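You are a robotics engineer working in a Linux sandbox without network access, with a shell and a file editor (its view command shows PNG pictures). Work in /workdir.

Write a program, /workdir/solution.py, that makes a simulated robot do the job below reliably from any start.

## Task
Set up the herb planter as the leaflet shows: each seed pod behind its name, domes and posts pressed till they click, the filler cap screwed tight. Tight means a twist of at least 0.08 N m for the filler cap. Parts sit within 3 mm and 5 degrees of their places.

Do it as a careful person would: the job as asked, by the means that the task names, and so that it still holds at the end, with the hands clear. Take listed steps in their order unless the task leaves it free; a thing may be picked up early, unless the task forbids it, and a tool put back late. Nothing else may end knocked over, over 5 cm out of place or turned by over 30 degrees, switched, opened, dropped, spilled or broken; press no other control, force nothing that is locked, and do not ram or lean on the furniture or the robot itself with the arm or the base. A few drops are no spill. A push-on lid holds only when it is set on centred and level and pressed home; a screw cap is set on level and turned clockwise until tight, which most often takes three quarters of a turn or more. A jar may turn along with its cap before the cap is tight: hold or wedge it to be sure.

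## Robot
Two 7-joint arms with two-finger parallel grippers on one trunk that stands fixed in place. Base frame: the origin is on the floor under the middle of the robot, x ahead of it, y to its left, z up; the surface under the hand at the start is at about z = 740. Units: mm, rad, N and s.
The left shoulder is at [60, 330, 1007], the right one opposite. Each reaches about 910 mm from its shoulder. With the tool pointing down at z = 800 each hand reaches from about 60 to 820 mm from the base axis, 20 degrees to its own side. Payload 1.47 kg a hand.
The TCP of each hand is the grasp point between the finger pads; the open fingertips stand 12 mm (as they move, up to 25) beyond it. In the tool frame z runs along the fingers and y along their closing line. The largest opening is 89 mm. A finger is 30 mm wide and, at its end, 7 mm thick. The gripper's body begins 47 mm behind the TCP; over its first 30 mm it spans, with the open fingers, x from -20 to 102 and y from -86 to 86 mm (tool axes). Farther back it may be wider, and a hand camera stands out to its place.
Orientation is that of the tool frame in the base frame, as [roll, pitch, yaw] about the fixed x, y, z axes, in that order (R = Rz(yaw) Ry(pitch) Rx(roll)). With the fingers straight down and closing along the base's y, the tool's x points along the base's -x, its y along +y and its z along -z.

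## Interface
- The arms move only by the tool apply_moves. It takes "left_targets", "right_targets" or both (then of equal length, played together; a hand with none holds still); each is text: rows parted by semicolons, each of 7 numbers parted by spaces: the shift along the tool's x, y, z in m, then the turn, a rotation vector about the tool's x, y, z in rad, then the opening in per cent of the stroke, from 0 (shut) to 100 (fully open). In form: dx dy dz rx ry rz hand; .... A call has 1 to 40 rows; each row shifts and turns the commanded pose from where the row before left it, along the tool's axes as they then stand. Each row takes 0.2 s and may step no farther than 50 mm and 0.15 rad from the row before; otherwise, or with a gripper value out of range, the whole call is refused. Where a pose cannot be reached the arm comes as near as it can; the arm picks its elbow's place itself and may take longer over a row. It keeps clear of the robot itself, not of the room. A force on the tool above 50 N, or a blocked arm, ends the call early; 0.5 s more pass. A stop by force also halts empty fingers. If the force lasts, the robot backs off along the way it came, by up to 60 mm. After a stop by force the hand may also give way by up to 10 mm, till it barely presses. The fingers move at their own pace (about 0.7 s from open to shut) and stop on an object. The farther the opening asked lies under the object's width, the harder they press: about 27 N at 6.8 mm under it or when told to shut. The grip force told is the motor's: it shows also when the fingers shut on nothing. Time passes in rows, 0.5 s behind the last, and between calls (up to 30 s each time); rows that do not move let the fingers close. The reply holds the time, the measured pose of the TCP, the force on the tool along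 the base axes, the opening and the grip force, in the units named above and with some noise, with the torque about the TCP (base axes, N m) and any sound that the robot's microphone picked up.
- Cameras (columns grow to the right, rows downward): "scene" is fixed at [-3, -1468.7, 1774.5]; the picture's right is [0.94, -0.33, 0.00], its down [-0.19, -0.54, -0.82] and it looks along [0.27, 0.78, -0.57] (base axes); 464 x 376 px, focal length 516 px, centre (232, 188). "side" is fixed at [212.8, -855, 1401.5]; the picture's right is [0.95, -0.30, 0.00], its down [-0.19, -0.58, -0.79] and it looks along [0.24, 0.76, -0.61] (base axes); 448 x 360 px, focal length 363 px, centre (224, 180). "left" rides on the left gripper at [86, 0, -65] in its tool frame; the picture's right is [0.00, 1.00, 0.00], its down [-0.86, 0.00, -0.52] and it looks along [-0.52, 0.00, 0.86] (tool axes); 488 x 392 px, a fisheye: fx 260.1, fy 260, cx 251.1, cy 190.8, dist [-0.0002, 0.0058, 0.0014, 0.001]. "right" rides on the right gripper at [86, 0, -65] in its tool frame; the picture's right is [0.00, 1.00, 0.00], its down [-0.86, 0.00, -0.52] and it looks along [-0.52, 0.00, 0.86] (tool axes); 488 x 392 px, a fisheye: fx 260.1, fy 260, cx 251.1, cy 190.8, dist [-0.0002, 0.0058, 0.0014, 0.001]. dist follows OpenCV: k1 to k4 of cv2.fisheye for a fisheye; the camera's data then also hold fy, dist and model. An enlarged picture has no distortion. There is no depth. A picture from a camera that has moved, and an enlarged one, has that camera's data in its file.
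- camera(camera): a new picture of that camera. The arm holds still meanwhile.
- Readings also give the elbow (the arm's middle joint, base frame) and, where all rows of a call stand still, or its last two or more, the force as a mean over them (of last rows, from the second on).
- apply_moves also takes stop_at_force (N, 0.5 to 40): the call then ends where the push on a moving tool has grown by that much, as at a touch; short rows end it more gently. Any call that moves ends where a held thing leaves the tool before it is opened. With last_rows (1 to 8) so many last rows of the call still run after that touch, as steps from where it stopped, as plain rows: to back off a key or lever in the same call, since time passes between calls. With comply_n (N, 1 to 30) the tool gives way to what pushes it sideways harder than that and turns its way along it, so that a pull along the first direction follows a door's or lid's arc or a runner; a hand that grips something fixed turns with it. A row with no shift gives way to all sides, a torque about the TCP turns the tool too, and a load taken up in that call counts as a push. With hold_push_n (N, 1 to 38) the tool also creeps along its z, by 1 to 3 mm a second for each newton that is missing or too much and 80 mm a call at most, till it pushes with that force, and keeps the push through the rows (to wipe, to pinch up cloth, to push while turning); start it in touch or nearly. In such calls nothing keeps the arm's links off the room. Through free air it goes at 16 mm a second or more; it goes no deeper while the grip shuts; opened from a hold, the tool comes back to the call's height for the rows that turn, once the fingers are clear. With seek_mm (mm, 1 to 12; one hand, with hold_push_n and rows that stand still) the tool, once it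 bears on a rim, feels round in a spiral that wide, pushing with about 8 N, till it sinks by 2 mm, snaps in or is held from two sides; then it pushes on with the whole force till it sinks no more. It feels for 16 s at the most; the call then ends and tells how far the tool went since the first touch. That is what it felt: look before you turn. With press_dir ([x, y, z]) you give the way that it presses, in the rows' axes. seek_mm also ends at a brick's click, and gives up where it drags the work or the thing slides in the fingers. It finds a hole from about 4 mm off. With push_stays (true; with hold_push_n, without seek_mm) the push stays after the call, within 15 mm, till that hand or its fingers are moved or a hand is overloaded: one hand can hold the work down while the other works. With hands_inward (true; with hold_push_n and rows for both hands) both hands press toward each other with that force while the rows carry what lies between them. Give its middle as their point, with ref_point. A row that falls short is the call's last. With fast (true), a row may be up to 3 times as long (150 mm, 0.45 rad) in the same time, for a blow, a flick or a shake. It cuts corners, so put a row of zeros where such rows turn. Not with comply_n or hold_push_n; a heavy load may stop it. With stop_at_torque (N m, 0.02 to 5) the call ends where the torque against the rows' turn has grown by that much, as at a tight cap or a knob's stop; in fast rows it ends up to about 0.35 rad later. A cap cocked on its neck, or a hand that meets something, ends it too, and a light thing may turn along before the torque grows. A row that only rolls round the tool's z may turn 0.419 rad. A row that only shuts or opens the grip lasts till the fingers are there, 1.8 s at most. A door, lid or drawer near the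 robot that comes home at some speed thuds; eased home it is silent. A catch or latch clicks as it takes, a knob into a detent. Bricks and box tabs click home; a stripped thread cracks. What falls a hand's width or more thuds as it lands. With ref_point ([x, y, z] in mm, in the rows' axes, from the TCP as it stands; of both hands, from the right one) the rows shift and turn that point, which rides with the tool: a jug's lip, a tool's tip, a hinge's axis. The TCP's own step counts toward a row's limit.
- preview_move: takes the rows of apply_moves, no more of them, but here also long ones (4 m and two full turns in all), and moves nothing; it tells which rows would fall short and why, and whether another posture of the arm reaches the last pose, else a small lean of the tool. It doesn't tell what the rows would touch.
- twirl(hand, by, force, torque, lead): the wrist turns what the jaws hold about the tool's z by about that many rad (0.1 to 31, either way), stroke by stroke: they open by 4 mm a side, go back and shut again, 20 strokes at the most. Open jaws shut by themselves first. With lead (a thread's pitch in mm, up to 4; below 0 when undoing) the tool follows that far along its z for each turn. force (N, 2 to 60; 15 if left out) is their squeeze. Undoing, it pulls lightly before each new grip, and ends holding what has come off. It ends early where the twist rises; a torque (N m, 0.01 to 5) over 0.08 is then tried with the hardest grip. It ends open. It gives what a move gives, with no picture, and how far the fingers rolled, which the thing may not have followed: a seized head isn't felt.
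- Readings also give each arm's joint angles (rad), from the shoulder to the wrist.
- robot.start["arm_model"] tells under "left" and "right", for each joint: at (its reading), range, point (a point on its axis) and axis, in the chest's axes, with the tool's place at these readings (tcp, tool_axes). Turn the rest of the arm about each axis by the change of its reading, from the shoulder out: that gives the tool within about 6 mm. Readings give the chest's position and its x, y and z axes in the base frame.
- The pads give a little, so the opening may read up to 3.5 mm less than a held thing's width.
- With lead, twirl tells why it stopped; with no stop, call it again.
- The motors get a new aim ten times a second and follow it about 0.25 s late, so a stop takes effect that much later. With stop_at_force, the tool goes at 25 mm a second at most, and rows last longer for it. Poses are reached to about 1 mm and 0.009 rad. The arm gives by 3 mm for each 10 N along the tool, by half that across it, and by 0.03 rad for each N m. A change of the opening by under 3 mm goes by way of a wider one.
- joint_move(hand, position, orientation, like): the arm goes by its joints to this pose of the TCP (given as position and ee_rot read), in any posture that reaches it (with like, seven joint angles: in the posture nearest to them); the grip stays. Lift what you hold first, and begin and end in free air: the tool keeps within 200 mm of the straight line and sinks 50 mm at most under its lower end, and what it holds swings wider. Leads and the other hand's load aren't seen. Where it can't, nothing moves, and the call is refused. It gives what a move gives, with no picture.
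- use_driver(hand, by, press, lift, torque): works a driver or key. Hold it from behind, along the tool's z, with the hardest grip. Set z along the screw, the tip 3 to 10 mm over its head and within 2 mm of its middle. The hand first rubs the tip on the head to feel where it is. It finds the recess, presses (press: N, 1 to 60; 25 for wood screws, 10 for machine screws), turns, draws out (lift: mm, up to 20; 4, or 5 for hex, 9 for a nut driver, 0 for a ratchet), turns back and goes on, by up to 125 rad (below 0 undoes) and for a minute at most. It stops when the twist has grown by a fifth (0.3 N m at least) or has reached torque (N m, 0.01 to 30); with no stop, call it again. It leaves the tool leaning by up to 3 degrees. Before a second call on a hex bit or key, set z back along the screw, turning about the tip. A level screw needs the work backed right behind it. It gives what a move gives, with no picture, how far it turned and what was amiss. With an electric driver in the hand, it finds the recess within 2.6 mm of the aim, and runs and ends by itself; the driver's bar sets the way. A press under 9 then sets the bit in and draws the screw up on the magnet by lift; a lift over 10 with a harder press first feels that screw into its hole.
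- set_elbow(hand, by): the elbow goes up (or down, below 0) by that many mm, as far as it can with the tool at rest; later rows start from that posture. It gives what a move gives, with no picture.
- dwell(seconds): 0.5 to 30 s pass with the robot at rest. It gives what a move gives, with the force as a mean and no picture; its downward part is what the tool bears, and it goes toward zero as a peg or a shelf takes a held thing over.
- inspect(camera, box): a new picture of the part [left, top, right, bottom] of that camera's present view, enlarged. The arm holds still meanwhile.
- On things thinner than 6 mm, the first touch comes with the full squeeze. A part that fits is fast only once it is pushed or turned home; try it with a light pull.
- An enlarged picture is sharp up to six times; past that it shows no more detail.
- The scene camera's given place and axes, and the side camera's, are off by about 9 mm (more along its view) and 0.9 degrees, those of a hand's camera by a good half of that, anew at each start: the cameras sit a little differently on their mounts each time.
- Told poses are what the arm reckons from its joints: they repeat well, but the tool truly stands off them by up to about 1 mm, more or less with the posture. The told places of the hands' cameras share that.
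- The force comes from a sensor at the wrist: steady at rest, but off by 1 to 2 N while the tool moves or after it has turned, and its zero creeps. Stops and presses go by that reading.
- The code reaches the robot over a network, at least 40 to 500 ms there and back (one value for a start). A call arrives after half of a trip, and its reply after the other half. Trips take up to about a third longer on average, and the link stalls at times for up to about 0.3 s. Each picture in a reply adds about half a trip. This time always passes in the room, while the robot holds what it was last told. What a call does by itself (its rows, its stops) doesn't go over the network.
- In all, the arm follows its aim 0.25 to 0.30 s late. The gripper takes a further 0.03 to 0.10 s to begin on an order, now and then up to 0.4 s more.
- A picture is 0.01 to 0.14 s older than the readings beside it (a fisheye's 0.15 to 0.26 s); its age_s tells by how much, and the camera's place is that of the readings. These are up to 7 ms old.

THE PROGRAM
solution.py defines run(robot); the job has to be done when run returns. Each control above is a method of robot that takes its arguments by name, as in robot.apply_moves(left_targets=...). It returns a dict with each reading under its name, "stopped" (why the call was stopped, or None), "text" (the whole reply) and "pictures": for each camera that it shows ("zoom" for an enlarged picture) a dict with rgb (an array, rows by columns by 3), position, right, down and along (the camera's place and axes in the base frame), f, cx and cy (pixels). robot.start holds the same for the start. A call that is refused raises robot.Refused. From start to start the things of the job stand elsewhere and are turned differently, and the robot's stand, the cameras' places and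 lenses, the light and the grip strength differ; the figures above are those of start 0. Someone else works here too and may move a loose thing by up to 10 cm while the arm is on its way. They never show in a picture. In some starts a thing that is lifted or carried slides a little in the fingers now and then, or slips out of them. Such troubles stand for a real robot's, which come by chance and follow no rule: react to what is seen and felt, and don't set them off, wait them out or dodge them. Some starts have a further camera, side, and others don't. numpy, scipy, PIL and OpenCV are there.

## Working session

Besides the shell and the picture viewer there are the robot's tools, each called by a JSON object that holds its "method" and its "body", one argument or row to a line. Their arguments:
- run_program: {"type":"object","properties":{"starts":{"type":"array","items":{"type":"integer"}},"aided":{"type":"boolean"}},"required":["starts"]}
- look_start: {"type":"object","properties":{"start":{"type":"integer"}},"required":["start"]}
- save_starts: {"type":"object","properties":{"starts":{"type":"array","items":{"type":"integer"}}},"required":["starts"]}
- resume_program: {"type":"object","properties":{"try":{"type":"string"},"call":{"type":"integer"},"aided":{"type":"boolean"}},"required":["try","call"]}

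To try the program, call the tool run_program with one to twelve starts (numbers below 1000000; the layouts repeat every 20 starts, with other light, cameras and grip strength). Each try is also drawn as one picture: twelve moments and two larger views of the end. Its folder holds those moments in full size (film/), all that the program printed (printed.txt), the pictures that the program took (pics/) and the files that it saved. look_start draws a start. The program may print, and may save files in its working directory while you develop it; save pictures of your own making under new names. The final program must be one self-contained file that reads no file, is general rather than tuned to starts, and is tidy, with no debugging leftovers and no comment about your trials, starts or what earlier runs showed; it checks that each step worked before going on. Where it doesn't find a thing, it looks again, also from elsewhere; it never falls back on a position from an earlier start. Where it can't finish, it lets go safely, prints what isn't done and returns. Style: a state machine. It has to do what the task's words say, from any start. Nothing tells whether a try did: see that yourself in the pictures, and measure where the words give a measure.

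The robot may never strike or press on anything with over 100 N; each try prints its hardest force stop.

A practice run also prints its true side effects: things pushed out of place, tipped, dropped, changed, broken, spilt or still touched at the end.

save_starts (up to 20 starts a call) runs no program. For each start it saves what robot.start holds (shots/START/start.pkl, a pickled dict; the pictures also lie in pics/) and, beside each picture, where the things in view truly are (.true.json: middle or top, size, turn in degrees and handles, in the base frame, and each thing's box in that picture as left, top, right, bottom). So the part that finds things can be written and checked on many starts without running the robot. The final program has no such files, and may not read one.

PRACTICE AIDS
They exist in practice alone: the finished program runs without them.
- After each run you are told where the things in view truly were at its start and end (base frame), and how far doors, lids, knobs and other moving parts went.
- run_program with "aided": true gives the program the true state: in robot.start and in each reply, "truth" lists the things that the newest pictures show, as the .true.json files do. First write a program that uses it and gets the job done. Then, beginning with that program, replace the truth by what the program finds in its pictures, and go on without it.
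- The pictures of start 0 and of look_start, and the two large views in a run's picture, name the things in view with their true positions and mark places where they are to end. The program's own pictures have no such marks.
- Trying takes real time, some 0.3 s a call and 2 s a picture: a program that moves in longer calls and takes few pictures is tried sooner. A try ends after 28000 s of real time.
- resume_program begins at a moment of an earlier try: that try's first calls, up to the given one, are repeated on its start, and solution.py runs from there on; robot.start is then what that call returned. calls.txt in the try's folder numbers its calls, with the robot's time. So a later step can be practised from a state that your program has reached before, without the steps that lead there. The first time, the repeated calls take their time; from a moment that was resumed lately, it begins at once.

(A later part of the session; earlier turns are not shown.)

View /workdir/runs/027_start85/film.png

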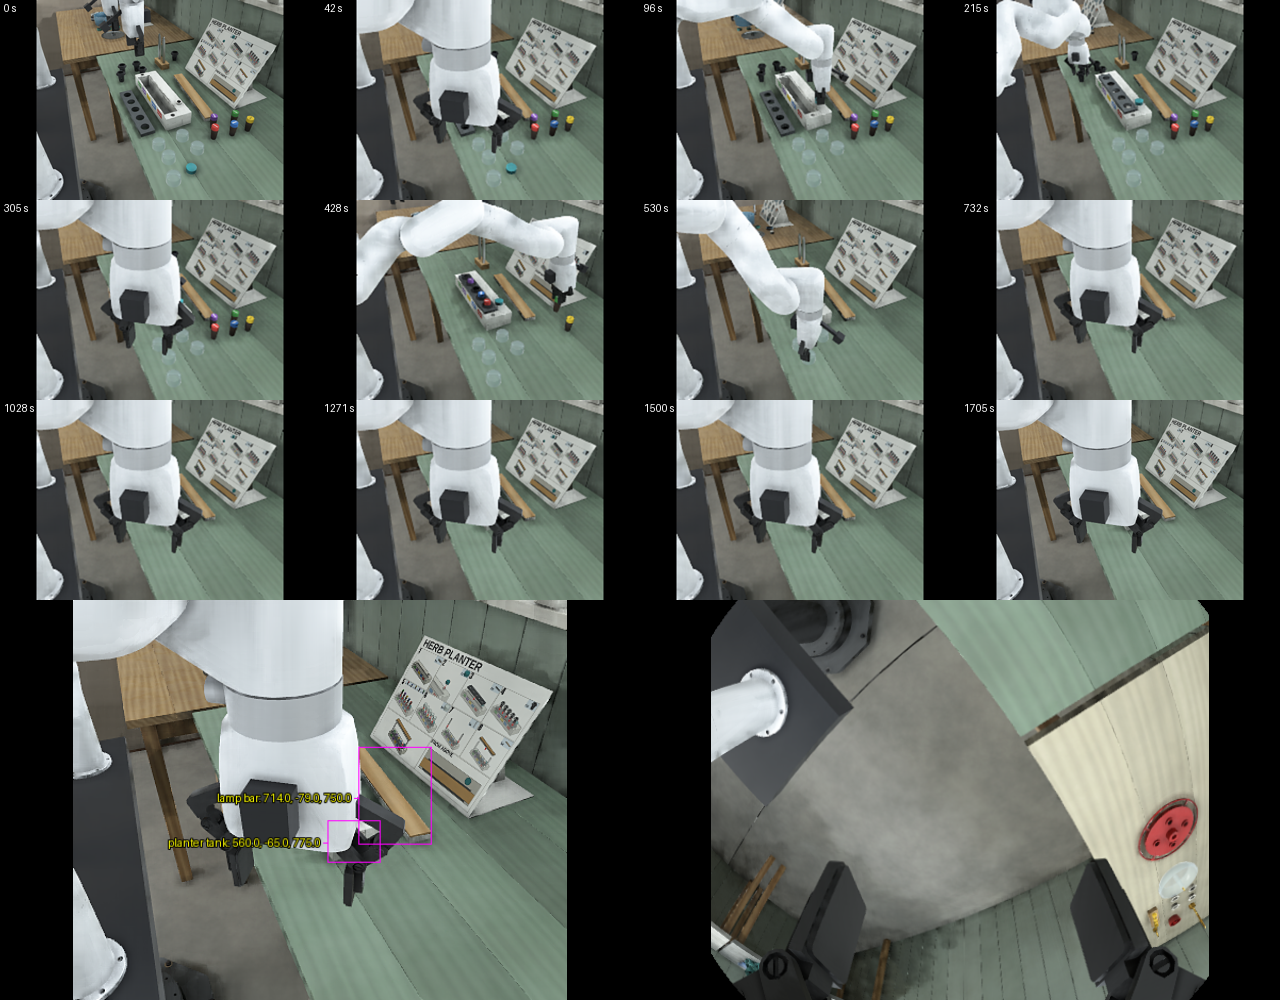

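```bash
cd /workdir/dev; ls; wc -l src/*.py; cat mkf.sh mk.sh
```

```text
a.log
allfits.py
b.log
base.py
cal007.pkl
cal007b.pkl
calls.py
cl.py
col.py
dR.pkl
dk.py
ds.py
e.py
ed1.py
f.py
final_020.py
fw.py
geo0.py
grip.py
h1.pkl
h1.py
h2.py
hook.py
ik.py
ik2.py
inject.py
j.py
jj.py
keep.pkl
main.py
mk.sh
mkf.sh
mki.sh
off.py
prof2.py
q.py
r1.py
r2.py
r3.py
r4.py
replay.py
s1.py
s2.py
s3.py
sc0.py
scenes.pkl
sh.py
sheet.py
sheet_left0.png
sheet_left1.png
sheet_right0.png
sheet_right1.png
sheet_scene0.png
sheet_scene1.png
show.py
src
src_025
src_old1
src_old2
src_old3
src_old4
st.py
sw.py
t1.py
t10.py
t11.py
t12.py
t13.py
t14.py
t15.py
t16.py
t17.py
t18.py
t19.py
t2.py
t20.py
t21.py
t3.py
t4.py
t5.py
t6.py
t7.py
t8.py
t9.py
tankfit.py
tankfit2.py
tankfit3.py
tools.py
tr.py
tw.py
v.png
v2.png
w0.py
w1.py
w2.py
w3.py
w4.py
w5.py
watch.pkl
x_tank.pkl
   318 src/a_shapes.py
   430 src/b_vision.py
   298 src/c_arm.py
   199 src/d_scene.py
   288 src/e_plan.py
   469 src/f_job.py
  2002 total
cd /workdir/dev; cat src/*.py > ../solution.py
python -m py_compile ../solution.py
cd /workdir/dev; cat src/*.py hook.py > ../solution.py
if [ -n "$1" ]; then echo "RESUME = ('$1', $2)" >> ../solution.py; else echo "RESUME = None" >> ../solution.py; fi
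python -m py_compile ../solution.py
```

```bash
cd /workdir/dev; cat src/f_job.py
```

```text
# ---------------------------------------------------------------- the state machine

CAP_TORQUE, CAP_LEAD = 0.13, 2.5
NUDGES = [(0, 0), (0, 0), (0, 1.5), (0, -1.5), (1.2, 0), (-1.2, 0)]
PATIENCE = 10       # setbacks that one part may have


class Planter:
    """Each state is a method that returns the next one, or raises Trouble."""

    def __init__(self, robot):
        self.arms = [Arm(robot, side) for side in HANDS]
        self.random = np.random.default_rng(0)
        self.scene = self.planner = self.plan = None
        self.jobs, self.views = [], []
        self.turn = 0.0
        self.nudges = self.setbacks = 0

    def run(self):
        state = self.calibrate
        while state:
            try:
                state = state()
            except (Trouble, ValueError) as trouble:
                print(f"{state.__name__}{f' ({self.plan.job.name})' if self.plan else ''}: {trouble}")
                self.setbacks += 1
                state = self.recover if self.setbacks <= PATIENCE else self.give_up

    # ---- moving and looking

    def other(self, arm):
        return next(other for other in self.arms if other is not arm)

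    def obstacles(self, arm):
        other = self.other(arm)
        return surface_points((self.scene.things() if self.scene else []) + (other.things() if other.load else []))

    def go(self, arm, goal, exactly=True):
        """Sends a hand to a pose. The other one gets out of its way, unless it holds a part."""
        other = self.other(arm)
        if not other.load:
            other.park(self.obstacles(other))
        if arm.twisted and not arm.load:
            arm.park(self.obstacles(arm))
        if not arm.travel(goal, self.obstacles(arm)) and exactly:
            raise Trouble("the arm did not get there")

    def raised(self, arm, goal):
        """The pose, lifted as far as it must be for the hand to be well clear."""
        points = self.obstacles(arm)
        while arm.clearance(arm.within_reach(goal), STROKE, points, arm.load) < 25 and goal[2, 3] < 1180:
            goal = shifted(goal, Z * 15)
        return goal

    def look(self, arm, point, yaw, elevation, distance, detail=None):
        """A picture toward a point, or an enlarged one of a detail; from a different side after each setback."""
        yaw += 0.25 * math.sin(2.4 * self.setbacks)
        arm.opening = STROKE
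        goal = arm.aimed(np.asarray(point, float), arm.sign * yaw, math.radians(elevation), distance)
        self.go(arm, self.raised(arm, goal), exactly=False)
        return arm.view(detail)

    def look_aside(self, arm, tank):
        """Pictures of the table on a hand's side of the tank."""
        return [self.look(arm, (x, tank[1, 3] + arm.sign * 330, 770), yaw, 85, 380) for x, yaw in ((640, 3.14), (420, 1.57))]

    def look_round(self, spot, shape):
        """Enlarged pictures of a spot from all sides."""
        arm = max(self.arms, key=lambda arm: arm.sign * spot[1])
        detail = spot + (1.4 * shape.radius + 12) * BALL
        return [self.look(arm, spot, yaw, 52, 220 + shape.radius, detail) for yaw in (0.4, 1.9, 3.4, 4.8)]

    def look_on(self):
        """Pictures that the free hand takes of the tank while the other holds a part."""
        arm = self.other(self.plan.arm)
        point = place(self.scene.tank.pose, (TROUGH_X, arm.sign * 120, 0.5 * self.plan.job.kind.seat + 40))
        return [self.look(arm, point, yaw, 48, 330) for yaw in (4.4, 5.4)]

    def look_at_ends(self):
        """Enlarged pictures that the free hand takes of both ends of the long part that the other holds over its seat."""
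        arm, kind, views = self.other(self.plan.arm), self.plan.job.kind, []
        reach = self.plan.part.shape.high[1] - 10
        near, far = place(self.planner.seat(self.plan.job), [(0, side * arm.sign * reach, kind.entry + 8) for side in (1, -1)])
        for yaw, elevation in ((4.9, 40), (5.7, 35)):
            views.append(self.look(arm, near + 0.15 * (far - near), yaw, elevation, 300, near + 50 * BALL))
            views.append(arm.view(far + 50 * BALL))
        return views

    def hand_for_seat(self, height):
        """The hand's pose that holds the part at a height above its seat."""
        seat = self.planner.seat(self.plan.job, self.turn)
        return seat @ frame((*NUDGES[self.nudges], height)) @ inverse(self.plan.arm.load.pose)

    def height(self):
        """How far the held part is above its seat."""
        return self.plan.arm.pose[2, 3] - self.hand_for_seat(0)[2, 3]

    def due(self):
        """The jobs of the present step, which may be done in any order."""
        return [job for job in self.jobs if job.kind is self.jobs[0].kind]

    def tick_off(self, job, part):
        job.part = part
        self.scene.seated.append(part)
        self.jobs.remove(job)
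        self.plan, self.setbacks = None, 0

    # ---- states: taking stock

    def calibrate(self):
        """Finds the tank, and from several sides of it how each hand's camera is mounted."""
        first = self.arms[self.setbacks % 2]
        view = self.look(first, (520, first.sign * 60, 770), 0.3, 63, 430)
        fits = [fit_outline([view], TANK, guess, resting(TANK, guess, 14, 10.0))
                for guess in itertools.islice(candidates([view], TANK, first.table, ()), 3)]
        fits = [fit for fit in fits if fit.quality > 0.3 and fit.count > 50]
        if not fits:
            raise Trouble("the tank is not in view")
        tank, self.views = max(fits, key=lambda fit: fit.quality).pose, []
        for arm in (first, self.other(first)):
            views = [self.look(arm, place(tank, (0, arm.sign * 60, 50)), yaw, elevation, 330)
                     for yaw, elevation in ((0.35, 55), (1.57, 80), (3.14, 80), (4.71, 70))]
            mount, tank, quality = calibrate(views, arm.mount, tank)
            if quality < 0.8:
                raise Trouble("the pictures of the tank do not agree")
            arm.mount, arm.table = mount, tank[2, 3]
            self.views += views + self.look_aside(arm, tank)
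        scene = Scene(tank, self.views)
        self.jobs = list_jobs(scene.read_tags(self.views))
        self.scene, self.planner = scene, Planner(scene, self.arms)
        for name, shape, count in scene.missing():
            scene.search(self.views, name, shape, count)
        return self.hunt

    def scan(self):
        """Takes new pictures of the whole table with both hands, and drops from the list what has gone."""
        scene, self.views, self.plan = self.scene, [], None
        for arm in sorted(self.arms, key=lambda arm: abs(arm.pose[1, 3])):
            self.views += [self.look(arm, place(scene.tank.pose, (x, arm.sign * 80, 30)), yaw, 80, 380)
                           for x, yaw in ((-80, 1.2), (80, 3.14))] + self.look_aside(arm, scene.tank.pose)
        scene.locate_tank(self.views)
        scene.review(self.views)
        for name, shape, count in scene.missing():
            if shape in (LEAFLET, STAND, POST):
                scene.search(self.views, name, shape, count)
            elif shape in (DECK, BAR):
                scene.search(self.views, name, shape, count, least=0.5)
        return self.hunt

    def hunt(self):
        """Looks closely at the spots where missing parts may have got to, seats that seem filled first."""
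        scene = self.scene
        for name, shape, count in scene.missing():
            if shape in (LEAFLET, STAND):
                continue
            seats = {job: Thing(name, shape, self.planner.seat(job)) for job in self.due()}
            filled = [seat.middle for job, seat in seats.items()
                      if job.name == name and job.part or scene.evidence(self.views, seat, 0) > 0.3]
            for spot in itertools.chain(filled, itertools.islice(scene.sightings(self.views, shape), count + 3)):
                guesses = [seat.pose for seat in seats.values() if np.hypot(*(seat.position - spot)[:2]) < 30]
                if thing := scene.identify(self.look_round(spot, shape), name, shape, spot, guesses):
                    scene.loose.append(thing)
                    count -= 1
                    if not count:
                        break
        for job in self.due():
            for part in scene.named(job.name):
                if job in self.jobs and job.fastened == job.kind.fastens and self.planner.is_seated(job, part):
                    scene.loose.remove(part)
                    self.tick_off(job, Thing(part.name, part.shape, self.planner.level(job, part)))
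        return self.choose

    def choose(self):
        """Picks the part, the hand and the grip that suit best. A part that lies on the planter goes first."""
        if not self.jobs:
            return self.finish
        jobs = {job.name: job for job in reversed(self.due())}
        parts = [(job, part) for job in jobs.values() for part in self.scene.named(job.name)]
        lost = [name for name, _, _ in self.scene.missing() if name in jobs]
        if not parts or lost and 0 < self.setbacks < 3:
            raise Trouble("not found: " + ", ".join(lost))
        plans = [plan for job, part in parts for plan in self.planner.takings(self.planner.under(self.due(), part) or job, part)]
        if max((plan.merit for plan in plans), default=-np.inf) < -90 + 15 * self.setbacks:
            plans += [plan for _, part in parts for plan in self.planner.clearings(self.jobs, part)]
        if not plans:
            raise Trouble("no hand can take: " + ", ".join(jobs))
        self.plan = max(plans, key=lambda plan: plan.merit + self.setbacks * self.random.normal()
                        + 60 * (plan.part.corners[:, 2].min() > self.scene.table + 15))
        return self.find

    # ---- states: one part

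    def find(self):
        """Hovers over the part and measures where it is."""
        plan, goal = self.plan, self.plan.part.pose @ self.plan.grip
        spare, _ = elbow_room(plan.arm, goal, plan.width, surface_points(self.scene.things(plan.part)))
        plan.arm.opening = plan.width + spare
        self.go(plan.arm, withdrawn(goal, HOVER))
        guide = self.scene.holder(plan.part) or plan.part
        fit = self.scene.fit([plan.arm.view(guide.middle + (guide.shape.radius + 6) * BALL)], guide,
                             resting(guide.shape, guide.pose, 6, 0.3))
        if fit.quality < 0.45:
            raise Trouble("it is not where it was")
        self.scene.move(guide, fit.pose)
        return self.pick if plan.drag is None else self.drag

    def pick(self):
        """Lowers the fingers round the part, shuts them and lifts it."""
        plan, arm, part = self.plan, self.plan.arm, self.plan.part
        goal = part.pose @ plan.grip
        above = withdrawn(goal, np.clip(part.corners[:, 2].max() - lowest_tip(goal, plan.width) + 4, 12, 55))
        arm.ease(above, 8)
        arm.settle(above)
        arm.ease(goal)
        self.close_on(arm, part, plan.width)
        self.scene.loose.remove(part)
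        self.nudges = 0
        if plan.job.kind.fastens and not plan.aside and self.planner.under([plan.job], part):
            self.turn = heading(part.pose) - heading(self.scene.tank.pose)
            return self.press if plan.job.kind.clicks else self.screw
        if stopped := arm.slide(shifted(arm.aim, Z * HOVER), 17):
            raise Trouble(stopped)
        return self.carry

    @staticmethod
    def close_on(arm, part, width):
        arm.grip(0)
        if not arm.holds(width):
            raise Trouble(f"the fingers shut to {arm.width:.0f} mm")
        arm.load = Thing(part.name, part.shape, inverse(arm.pose) @ part.pose)
        arm.load.pose[1, 3] -= arm.load.middle[1]

    def carry(self):
        """Takes the part to just over its seat, unless it must change hands or places first."""
        plan, arm = self.plan, self.plan.arm
        if plan.aside or plan.next_grip is not None:
            return self.set_aside if plan.aside else self.offer
        turns, merits = self.planner.seatings(plan.job, plan.part, arm, inverse(arm.load.pose))
        if merits.max() == -np.inf:
            return self.set_aside
        swings = [arm.swing(arm.pose, self.planner.seat(plan.job, turn) @ inverse(arm.load.pose)) for turn in turns]
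        self.turn, self.nudges = turns[np.argmax(merits - 0.7 * np.abs(swings))], 0
        self.go(arm, self.hand_for_seat(plan.job.kind.entry + 28))
        return self.align if plan.part.shape.round else self.watch

    def align(self):
        """Measures a small part, and what takes it, with the camera of the hand that holds it."""
        arm, job = self.plan.arm, self.plan.job
        arm.measure_load()
        mouth = place(self.planner.seat(job), Z * job.kind.entry)
        self.scene.follow([arm.view(mouth + 45 * BALL)], self.planner.base(job), [arm.held])
        return self.approach

    def watch(self):
        """A long part hides the tank from the hand that holds it, so the other hand measures both."""
        arm = self.plan.arm
        arm.measure_load()
        views, tank = self.look_at_ends(), self.scene.tank
        body, part = arm.things()
        guide = Thing("guide", SEATED_POSTS if part.shape is BAR else TANK, tank.pose)
        seen = []
        for thing, other in ((guide, part), (part, guide)):
            across, along, up = thing.pose[:3, :3].T
            freedoms = [Freedom(across, 4, 3.0), Freedom(along, 7, 6.0), Freedom(up, 4, 3.0),
                        Freedom(up, 0.015, 0.01, thing.middle), Freedom(across, 0.04 * (thing is part), 0.02, thing.middle)]
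            seen.append(fit_outline(views, thing.shape, thing.pose, freedoms, (body, other), play=0.45))
        if min(fit.quality for fit in seen) < 0.45:
            raise Trouble("the other hand cannot make it out")
        arm.load.pose = inverse(arm.pose) @ tank.pose @ inverse(seen[0].pose) @ seen[1].pose
        return self.approach

    def approach(self):
        kind = self.plan.job.kind
        self.plan.arm.settle(self.hand_for_seat(kind.entry + 3), 10)
        return self.set_on if kind is CAP_KIND else self.press if kind.clicks else self.lower

    def lower(self):
        arm = self.plan.arm
        drop = drop_height(self.plan.job.kind, inverse(arm.load.pose))
        stopped = arm.slide(self.hand_for_seat(drop or -2.5), 3, rest=1, stop_at_force=5)
        if not arm.holds(self.plan.width):
            raise Trouble(stopped)
        return self.nudge if self.height() > drop + 3 else self.release

    def press(self):
        arm = self.plan.arm
        arm.heard = ""
        for depth, force in ((10, 25), (14, 38)):
            stopped = arm.slide(self.hand_for_seat(-depth), 1.5, rest=1, stop_at_force=force)
            if "snap" in arm.heard or "click" in arm.heard:
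                self.plan.job.fastened = True
                return self.release
            if not arm.holds(self.plan.width):
                raise Trouble(stopped)
            if self.height() > 4:
                return self.nudge
        raise Trouble("it did not click")

    def set_on(self):
        """Sets the cap on the neck and grips it anew, squarely and with no load on the wrist."""
        arm, kind = self.plan.arm, self.plan.job.kind
        stopped = arm.slide(self.hand_for_seat(-2), 1.5, rest=1, stop_at_force=4)
        if not arm.holds(kind.width):
            raise Trouble(stopped)
        if self.height() > 7.5:
            return self.nudge
        cap, square, arm.load = arm.held, grip_pose(kind, hand_yaw(inverse(arm.load.pose)), 0), None
        arm.grip(kind.width + 10)
        arm.ease(cap.pose @ square, 2)
        self.close_on(arm, cap, kind.width)
        return self.screw

    def screw(self):
        """Turns the cap till it is tight. One that stops before it is down is undone."""
        arm = self.plan.arm
        for _ in range(3):
            if stopped := arm.call("twirl", hand=arm.side, by=20, force=15, torque=CAP_TORQUE, lead=CAP_LEAD):
                break
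        arm.track()
        if stopped and "torque asked" in stopped and self.height() < 3:
            self.plan.job.fastened = True
            return self.release
        arm.call("twirl", hand=arm.side, by=-16, force=25, lead=-CAP_LEAD)
        raise Trouble("it does not get tight")

    def nudge(self):
        """A part that has caught on a rim is measured anew, then tried a little to one side after the other."""
        arm = self.plan.arm
        if self.nudges + 1 == len(NUDGES):
            raise Trouble("it catches on the way down")
        self.nudges += 1
        arm.slide(shifted(arm.aim, Z * (self.plan.job.kind.entry + 28 - self.height())), 8, rest=2)
        return self.align if self.plan.part.shape.round else self.watch

    def release(self):
        arm, job = self.plan.arm, self.plan.job
        arm.grip(self.plan.width + 10)
        job.part, arm.load = Thing(job.name, arm.load.shape, self.planner.seat(job)), None
        arm.slide(shifted(arm.aim, Z * HOVER), 17, rest=2)
        return self.check

    def check(self):
        """Looks whether the part sits in its place."""
        job, part = self.plan.job, self.plan.job.part
        freedoms = [Freedom(X, 2, 1.0), Freedom(Y, 2, 1.0), Freedom(Z, 8, 5.0)]
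        if not part.shape.round:
            freedoms += [Freedom(Z, 0, 0.01, part.middle), Freedom(part.pose[:3, 0], 0.04, 0.03, part.middle)]
        fit = self.scene.fit([self.plan.arm.view(part.middle + (part.shape.radius + 5) * BALL)], part, freedoms)
        seen = Thing(part.name, part.shape, fit.pose)
        if fit.quality < 0.4 or not self.planner.is_seated(job, seen):
            raise Trouble("it is not seen to sit in its place")
        if part.shape is DECK:
            part.pose = self.planner.level(job, seen)
        self.tick_off(job, part)
        return self.choose

    # ---- states: a part that does not stand upright, or is out of the right hand's reach

    def offer(self):
        """Holds the part out to the other hand."""
        arm = self.plan.arm
        self.go(arm, self.raised(arm, self.planner.offered(arm, self.plan.grip) @ self.plan.grip))
        arm.measure_load()
        return self.take_over

    def take_over(self):
        """The other hand takes the part by its top."""
        plan, giver, taker = self.plan, self.plan.arm, self.other(self.plan.arm)
        width, (body, part) = plan.job.kind.width, giver.things()
        taker.opening = width + SPARE
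        self.go(taker, part.pose @ shifted(plan.next_grip, Z * HOVER))
        view = taker.view(part.middle + (part.shape.radius + 5) * BALL)
        fit = fit_outline([view], part.shape, part.pose, [Freedom(axis, 3, 1.5) for axis in (X, Y, Z)], [body])
        if fit.quality < 0.35:
            raise Trouble("the other hand cannot make it out")
        part.pose = fit.pose
        taker.settle(part.pose @ shifted(plan.next_grip, Z * 50))
        taker.ease(part.pose @ plan.next_grip)
        self.close_on(taker, part, width)
        giver.load, part.pose = None, np.eye(4)
        self.plan = Plan(0.0, plan.job, taker, part, plan.next_grip, width)
        giver.grip(plan.width + 10)
        giver.slide(giver.aim @ frame(-Z * HOVER), 17)
        return self.carry

    def put_down(self):
        arm = self.plan.arm
        goal = self.planner.free_pose(self.plan, self.views) @ inverse(arm.load.pose)
        self.go(arm, shifted(goal, Z * HOVER))
        arm.slide(shifted(goal, -Z), 4, rest=1, stop_at_force=4)
        arm.grip(self.plan.width + 10)
        arm.load = None
        arm.slide(withdrawn(arm.aim, HOVER), 17)

    def set_aside(self):
        """Puts the part on a free spot, to be taken anew."""
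        self.put_down()
        return self.start_over()

    def drag(self):
        """Presses the shut fingers lightly on the part and draws it into the open."""
        plan, arm = self.plan, self.plan.arm
        goal = plan.part.pose @ plan.grip
        arm.grip(0)
        arm.settle(shifted(goal, Z * 8), 10)
        arm.slide(shifted(goal, -Z * 4), 1.5, rest=1, stop_at_force=3)
        pressed = shifted(arm.aim, -Z * 2.5)
        arm.follow([pressed, *arm.line(pressed, shifted(pressed, plan.drag), 4), shifted(pressed, plan.drag + Z * 6)],
                   stop_at_force=22)
        arm.slide(shifted(arm.aim, Z * HOVER), 17)
        self.scene.loose.remove(plan.part)
        return self.start_over()

    def start_over(self):
        self.setbacks += 1
        return self.scan if self.setbacks <= PATIENCE else self.give_up

    # ---- states: setbacks and the end

    def back_off(self):
        """Takes the hands a little way back from the work; a hand that holds nothing opens first."""
        for arm in self.arms:
            arm.call("dwell", seconds=1.0)
            arm.track()
            if arm.load and not arm.holds(self.plan.width):
                arm.load = None
        for arm in sorted(self.arms, key=lambda arm: bool(arm.load)) if self.plan else ():
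            if arm.load:
                arm.slide(arm.within_reach(shifted(arm.aim, Z * 45)), 10, stop_at_force=15)
            elif not arm.parked:
                arm.grip(max(arm.width + 8, self.plan.width + 10))
                arm.slide(arm.within_reach(arm.aim @ frame(-Z * HOVER)), 10, stop_at_force=15)

    def recover(self):
        """Goes on with the part that is still held, or else from a new look at the table."""
        self.back_off()
        if not (self.plan and self.plan.arm.load):
            if self.plan and self.plan.part in self.scene.loose:
                self.scene.loose.remove(self.plan.part)
            self.plan = None
            return self.scan if self.scene else self.calibrate
        if self.setbacks % 4 == 0:
            self.plan.aside = True
        elif self.plan.next_grip is None and not self.plan.aside:
            self.scene.locate_tank(self.look_on(), self.plan.arm.things())
        return self.carry

    def give_up(self):
        """Lets go of what is held, takes the hands away and tells what is left to do."""
        for step in (self.back_off, lambda: self.plan and self.plan.arm.load and self.put_down(), self.park):
            with suppress(Trouble, ValueError):
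                step()
        print("Not done:", ", ".join(job.name for job in self.jobs) or "everything")
        return None

    def park(self):
        for arm in sorted(self.arms, key=lambda arm: bool(arm.load)):
            arm.park(self.obstacles(arm))

    def finish(self):
        self.park()
        print("The planter is set up.")
        return None


def run(robot):
    Planter(robot).run()
```

```bash
cd /workdir/dev; cat src/c_arm.py
```

```text
# ---------------------------------------------------------------- arms

UPPER_ARM, FOREARM, FOREARM_SKEW = 297.7, 351.2, 0.2225
WRIST_BACK, WRIST_ASIDE = 247.0, 76.0
LINK_RADII = (42, 48, 50)
BALL = unit(np.array([corner for corner in itertools.product((-1, 0, 1), repeat=3) if any(corner)]))
STROKE = 88.8
REST_JOINTS = [0.1, -0.5, -0.7, 2.1, -0.3, 1.5, -1.4]
SCATTER = np.diag([0.5, 0.5, 0.5, 0.003, 0.003, 0.003]) ** 2


def hand_pose(position, yaw, lean=0.0):
    """Fingers down. At yaw 0 the camera is on the robot's side; a lean tips the fingers toward the camera."""
    return frame(position, Z * yaw) @ frame(turn=Y * (math.pi + lean))


def hand_yaw(pose):
    """The hand's turn about the vertical, however it leans."""
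    return math.atan2(-pose[1, 0] - pose[0, 1], pose[1, 1] - pose[0, 0])


def withdrawn(pose, distance):
    """A hand's pose moved upward, as nearly as it can be without a shift along the closing line."""
    return shifted(pose, distance * unit(Z - pose[:3, 1] * pose[2, 1]))


def blend(first, second, share, swing=0.0):
    """A pose part of the way between two, turning by `swing` about the vertical on the way."""
    rest = turn_between(first, frame(turn=-Z * swing) @ second)
    pose = frame(turn=Z * swing * share) @ first @ frame(turn=rest * share)
    pose[:3, 3] = first[:3, 3] + share * (second[:3, 3] - first[:3, 3])
    return pose


def camera_pose(picture):
    axes = np.transpose([picture[name] for name in ("right", "down", "along")])
    return frame(picture["position"], Rotation.from_matrix(axes).as_rotvec())


class Arm:
    """One arm with its hand and camera. `load` is the part that it holds, posed in the tool frame."""

    def __init__(self, robot, side):
        self.robot, self.side = robot, side
        self.sign = 1 if side == "left" else -1
        self.reading = robot.start
        self.shoulder = np.add(robot.start["chest position"], robot.start["arm_model"][side]["point"][0])
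        self.home = hand_pose((330, self.sign * 580, 1080), self.sign * 2.2)
        self.opening = STROKE
        self.load = None
        self.heard = ""
        self.lens = robot.start["pictures"][side]
        self.mount = inverse(self.pose) @ camera_pose(self.lens)
        self.aim, self.doubt = self.pose, SCATTER
        self.table = 740.0
        self.table_colour = None

    @property
    def pose(self):
        turn = Rotation.from_euler("xyz", self.reading[self.side + "_ee_rot"]).as_rotvec()
        return frame(self.reading[self.side + "_position"], turn)

    @property
    def width(self):
        return self.reading[self.side + "_gripper_width"]

    @property
    def joints(self):
        return np.array(self.reading[self.side + "_joint angles"])

    @property
    def twisted(self):
        """Whether the elbow has drifted so far round that the shoulder's joints may run out."""
        return np.abs(self.joints[[0, 2]]).max() > 1.5

    @property
    def parked(self):
        return np.linalg.norm(self.pose[:3, 3] - self.home[:3, 3]) < 20

    @property
    def held(self):
        """The load, posed in the base frame."""
        return Thing(self.load.name, self.load.shape, self.pose @ self.load.pose)

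    def posture(self, pose):
        """With the elbow up: the wrist's distance from the shoulder, the hand's roll, and the joints near the hand."""
        axis = pose[:3, 2]
        knee = pose[:3, 3] - WRIST_BACK * axis
        back = self.shoulder - knee
        for _ in range(3):
            aside = unit(back - axis * (back @ axis))
            wrist = knee + WRIST_ASIDE * aside
            span = np.linalg.norm(self.shoulder - wrist)
            inward = (self.shoulder - wrist) / span
            rise = FOREARM_SKEW + math.acos(np.clip((span ** 2 + FOREARM ** 2 - UPPER_ARM ** 2) / (2 * span * FOREARM), -1, 1))
            back = inward * math.cos(rise) + unit(Z - inward * inward[2]) * math.sin(rise)
        roll = math.atan2(-(aside @ pose[:3, 1]), -(aside @ pose[:3, 0]))
        return span, roll, (pose[:3, 3] - 150 * axis, knee, wrist, wrist + 340 * back)

    def reaches(self, pose):
        span, roll, _ = self.posture(pose)
        return 150 < span < 632 and abs(roll) < 2.7

    def within_reach(self, pose):
        """The pose, drawn toward the shoulder as far as it must be."""
        inward = unit((self.shoulder - pose[:3, 3]) * (1, 1, 0))
        for _ in range(60):
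            if self.posture(pose)[0] < 632:
                break
            pose = shifted(pose, 5 * inward)
        return pose

    def things(self):
        """The hand, the forearm and the load as they stand."""
        joints = place(inverse(self.pose), self.posture(self.pose)[2])
        links = [Piece(np.vstack([first + radius * BALL, second + radius * BALL]), "white")
                 for first, second, radius in zip(joints, joints[1:], LINK_RADII)]
        body = Thing("arm", Shape(gripper_shape(round(self.width)).pieces + links), self.pose)
        return [body, self.held] if self.load else [body]

    def clearance(self, pose, width, points, load=None):
        """How far the hand, the forearm and a load stay from the points."""
        local = place(inverse(pose), points)
        near = local[(np.abs(local[:, :2]) < 150).all(1) & (local[:, 2] < 65)]
        room = box_distance(near, gripper_boxes(width))
        if load is not None:
            room = min(room, load.distance(local[np.linalg.norm(local - load.middle, axis=1) < load.shape.radius + 40]))
        joints = self.posture(pose)[2]
        high = points[points[:, 2] > min(joint[2] for joint in joints) - 100]
        for first, second, radius in zip(joints, joints[1:], LINK_RADII):
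            share = np.clip((high - first) @ (second - first) / ((second - first) ** 2).sum(), 0, 1)
            room = min(room, np.linalg.norm(high - first - share[:, None] * (second - first), axis=1)
                       .min(initial=np.inf) - radius)
        return min(room, 40.0)

    def swing(self, first, second):
        """The turn about the vertical from the present pose to another that keeps the last joint within its range."""
        def bearing(pose):
            return math.atan2(pose[1, 3] - self.shoulder[1], pose[0, 3] - self.shoulder[0])

        expected = self.posture(second)[1] - self.sign * self.joints[6] + bearing(second) - bearing(first)
        return expected + wrap(hand_yaw(second) - hand_yaw(first) - expected)

    def ask(self, control, **arguments):
        try:
            return getattr(self.robot, control)(**arguments)
        except self.robot.Refused as refusal:
            raise Trouble(f"{control} was refused: {refusal}") from None

    def call(self, control, **arguments):
        """Runs a control that moves the arm; returns why it was stopped, if it was."""
        self.reading = reply = self.ask(control, **arguments)
        self.heard += "".join(line for line in reply["text"].splitlines() if line.startswith("heard"))
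        return reply["stopped"]

    def track(self, aim=None):
        """Estimates the commanded pose, which rows count from and the measured one scatters about."""
        if aim is not None:
            miss = np.concatenate([self.pose[:3, 3] - aim[:3, 3], aim[:3, :3] @ turn_between(aim, self.pose)])
        if aim is None or miss @ np.linalg.solve(SCATTER, miss) > 100:
            self.aim, self.doubt = self.pose, SCATTER
            return
        lever = np.eye(6)
        lever[:3, 3:] = np.cross(aim[:3, 3] - self.aim[:3, 3], np.eye(3))
        doubt = lever @ self.doubt @ lever.T + 0.01 * SCATTER
        gain = doubt @ np.linalg.inv(doubt + SCATTER)
        change = gain @ miss
        self.aim = frame(aim[:3, 3] + change[:3], change[3:]) @ frame(-aim[:3, 3]) @ aim
        self.doubt = doubt - gain @ doubt

    def follow(self, poses, rest=0, **options):
        """Moves through poses, then stands still for `rest` rows; returns why it was stopped, if it was."""
        poses = [pose for first, second in zip([self.aim, *poses], poses) for pose in self.line(first, second, 49)]
        poses += [poses[-1] if poses else self.aim] * rest
        grip = 100 * min(self.opening / STROKE, 1.0)
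        for batch in (poses[first:first + 40] for first in range(0, len(poses), 40)):
            rows = [(*place(inverse(first), second[:3, 3]) / 1000, *turn_between(first, second), grip)
                    for first, second in zip([self.aim, *batch], batch)]
            text = "; ".join(" ".join(f"{value:.6f}" for value in row) for row in rows)
            stopped = self.call("apply_moves", **{self.side + "_targets": text}, **options)
            self.track(None if stopped else batch[-1])
            if stopped:
                return stopped
        return None

    @staticmethod
    def line(first, second, stride, swing=0.0):
        turn = abs(swing) + np.linalg.norm(turn_between(first, frame(turn=-Z * swing) @ second))
        count = max(1, math.ceil(np.linalg.norm(second[:3, 3] - first[:3, 3]) / stride), math.ceil(turn / 0.145))
        return [blend(first, second, (k + 1) / count, swing) for k in range(count)]

    def slide(self, goal, stride=25.0, **options):
        """Moves straight to a nearby pose."""
        return self.follow(self.line(self.aim, goal, stride), **options)

    def settle(self, goal, stride=25.0):
        """Moves to a nearby pose and corrects what the arm falls short of it."""
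        for _ in range(3):
            if self.slide(goal, stride, rest=1):
                raise Trouble("the hand met something")
            if np.linalg.norm(self.aim[:3, 3] - goal[:3, 3]) < 0.45:
                break

    def travel(self, goal, points):
        """Moves to a pose by the lowest arch that keeps clear of the points; returns whether it got there."""
        start, goal = self.aim, self.within_reach(goal)
        swing = self.swing(start, goal)
        width = max(self.width, self.opening)
        needed = min(25, *(self.clearance(pose, width, points, self.load) + 10 for pose in (start, goal)))
        for level in np.arange(min(start[2, 3], goal[2, 3]), 1160, 25):
            first, last = (shifted(pose, Z * max(level - pose[2, 3], 0)) for pose in (start, goal))
            across = [self.within_reach(pose) for pose in (first, *self.line(first, last, 20, swing))]
            if all(self.clearance(pose, width, points, self.load) > needed for pose in across):
                break
        across = [self.within_reach(pose) for pose in self.line(first, last, 42, swing)]
        rise = self.line(start, self.within_reach(first), 35) if first[2, 3] > start[2, 3] else []
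        fall = self.line(across[-1], goal, 35) if last[2, 3] > goal[2, 3] else []
        if stopped := self.follow(rise + across + fall, rest=2):
            raise Trouble(stopped)
        return np.linalg.norm(self.pose[:3, 3] - goal[:3, 3]) < 8 and np.linalg.norm(turn_between(self.pose, goal)) < 0.06

    def park(self, points):
        """Moves out to the side, and into a posture from which the elbow swings forward freely."""
        home = self.home
        if not self.parked and not self.travel(home, points):
            self.travel(shifted(self.aim, Z * max(home[2, 3] - self.aim[2, 3], 0)), points)
        if not self.parked or np.abs(self.joints - REST_JOINTS).max() > 0.35:
            with suppress(Trouble):
                self.call("joint_move", hand=self.side, position=home[:3, 3].tolist(), like=REST_JOINTS,
                          orientation=Rotation.from_matrix(home[:3, :3]).as_euler("xyz").tolist())
                self.track()
        if not self.parked:
            raise Trouble("the arm cannot get out of the way")

    def ease(self, goal, stride=4.0):
        """Moves to a nearby pose gently, and stops at a touch."""
        if self.slide(goal, stride, rest=1, stop_at_force=5):
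            raise Trouble("the hand met something")

    def grip(self, opening):
        self.opening = min(opening, STROKE)
        return self.follow([], rest=2)

    def holds(self, width):
        return self.opening == 0 and -4.5 < self.width - width < 1.5

    def view(self, points=None):
        """A picture from the hand's camera; with points, an enlarged one of them."""
        whole = View(self.lens, self.pose, self.mount, self.width)
        pixels = None if points is None else np.clip(whole.pixels(points), 0, whole.size)
        if pixels is None or np.ptp(pixels, axis=0).max() > 300:
            picture = self.ask("camera", camera=self.side)["pictures"][self.side]
        else:
            half = max(0.55 * np.ptp(pixels, axis=0).max() + 8, 42)
            centre = np.clip((pixels.min(0) + pixels.max(0)) / 2, half, whole.size - half)
            box = [int(value) for value in (*centre - half, *centre + half)]
            picture = self.ask("inspect", camera=self.side, box=box)["pictures"]["zoom"]
        view = View(picture, self.pose, self.mount, self.width)
        spots = np.stack(np.meshgrid(np.arange(290, 720, 10.0), np.arange(-550, 450, 10.0), [self.table]), -1)
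        spots = spots.reshape(-1, 3)
        spots = spots[view.sees(spots)]
        if len(spots) > 50:
            colours = view.sample(cv2.GaussianBlur(view.rgb, (0, 0), 1.5), view.pixels(spots)[None])[0] + 1
            if self.table_colour is None:
                green = colours[:, 1] / (colours[:, 0] + colours[:, 2] + 10)
                self.table_colour = np.median(colours[(green > np.median(green)) & (green < np.percentile(green, 90))], 0)
            tones = colours / self.table_colour @ TO_TONE
            bare = is_bare(tones)
            if bare.sum() > 100:
                view.balance(self.table_colour * np.median(tones[bare, 0]))
                return view
        view.balance(self.table_colour)
        return view

    def measure_load(self):
        """Corrects how the load lies in the hand, where it may have slid and turned between the fingers."""
        part = self.held
        view = self.view(part.corners)
        x, y, z = self.pose[:3, :3].T
        pads = place(self.pose, Z * (fingertip(self.width) - 9))
        fits = []
        for play in (1, 4):
            freedoms = [Freedom(x, 3 * play, 1.5 * play), Freedom(y, 0, 0.4), Freedom(z, 3 * play, play),
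                        Freedom(y, 0.06 * play, 0.015 * play ** 2, pads)]
            if not part.shape.round:
                freedoms.append(Freedom(z, 0, 0.02, pads))
            fits.append(fit_outline([view], part.shape, part.pose, freedoms))
        fit = fits[int(fits[1].quality > fits[0].quality + 0.08)]
        if fit.quality < 0.35:
            raise Trouble("it cannot be made out between the fingers")
        self.load.pose = inverse(self.pose) @ fit.pose

    def aimed(self, point, yaw, elevation, distance):
        """The tool pose from which the camera looks down on a point."""
        along = self.mount[:3, 2]
        pose = hand_pose(np.zeros(3), yaw, elevation - math.atan2(along[2], -along[0]))
        return shifted(pose, point - place(pose, self.mount[:3, 3] + distance * along))
```

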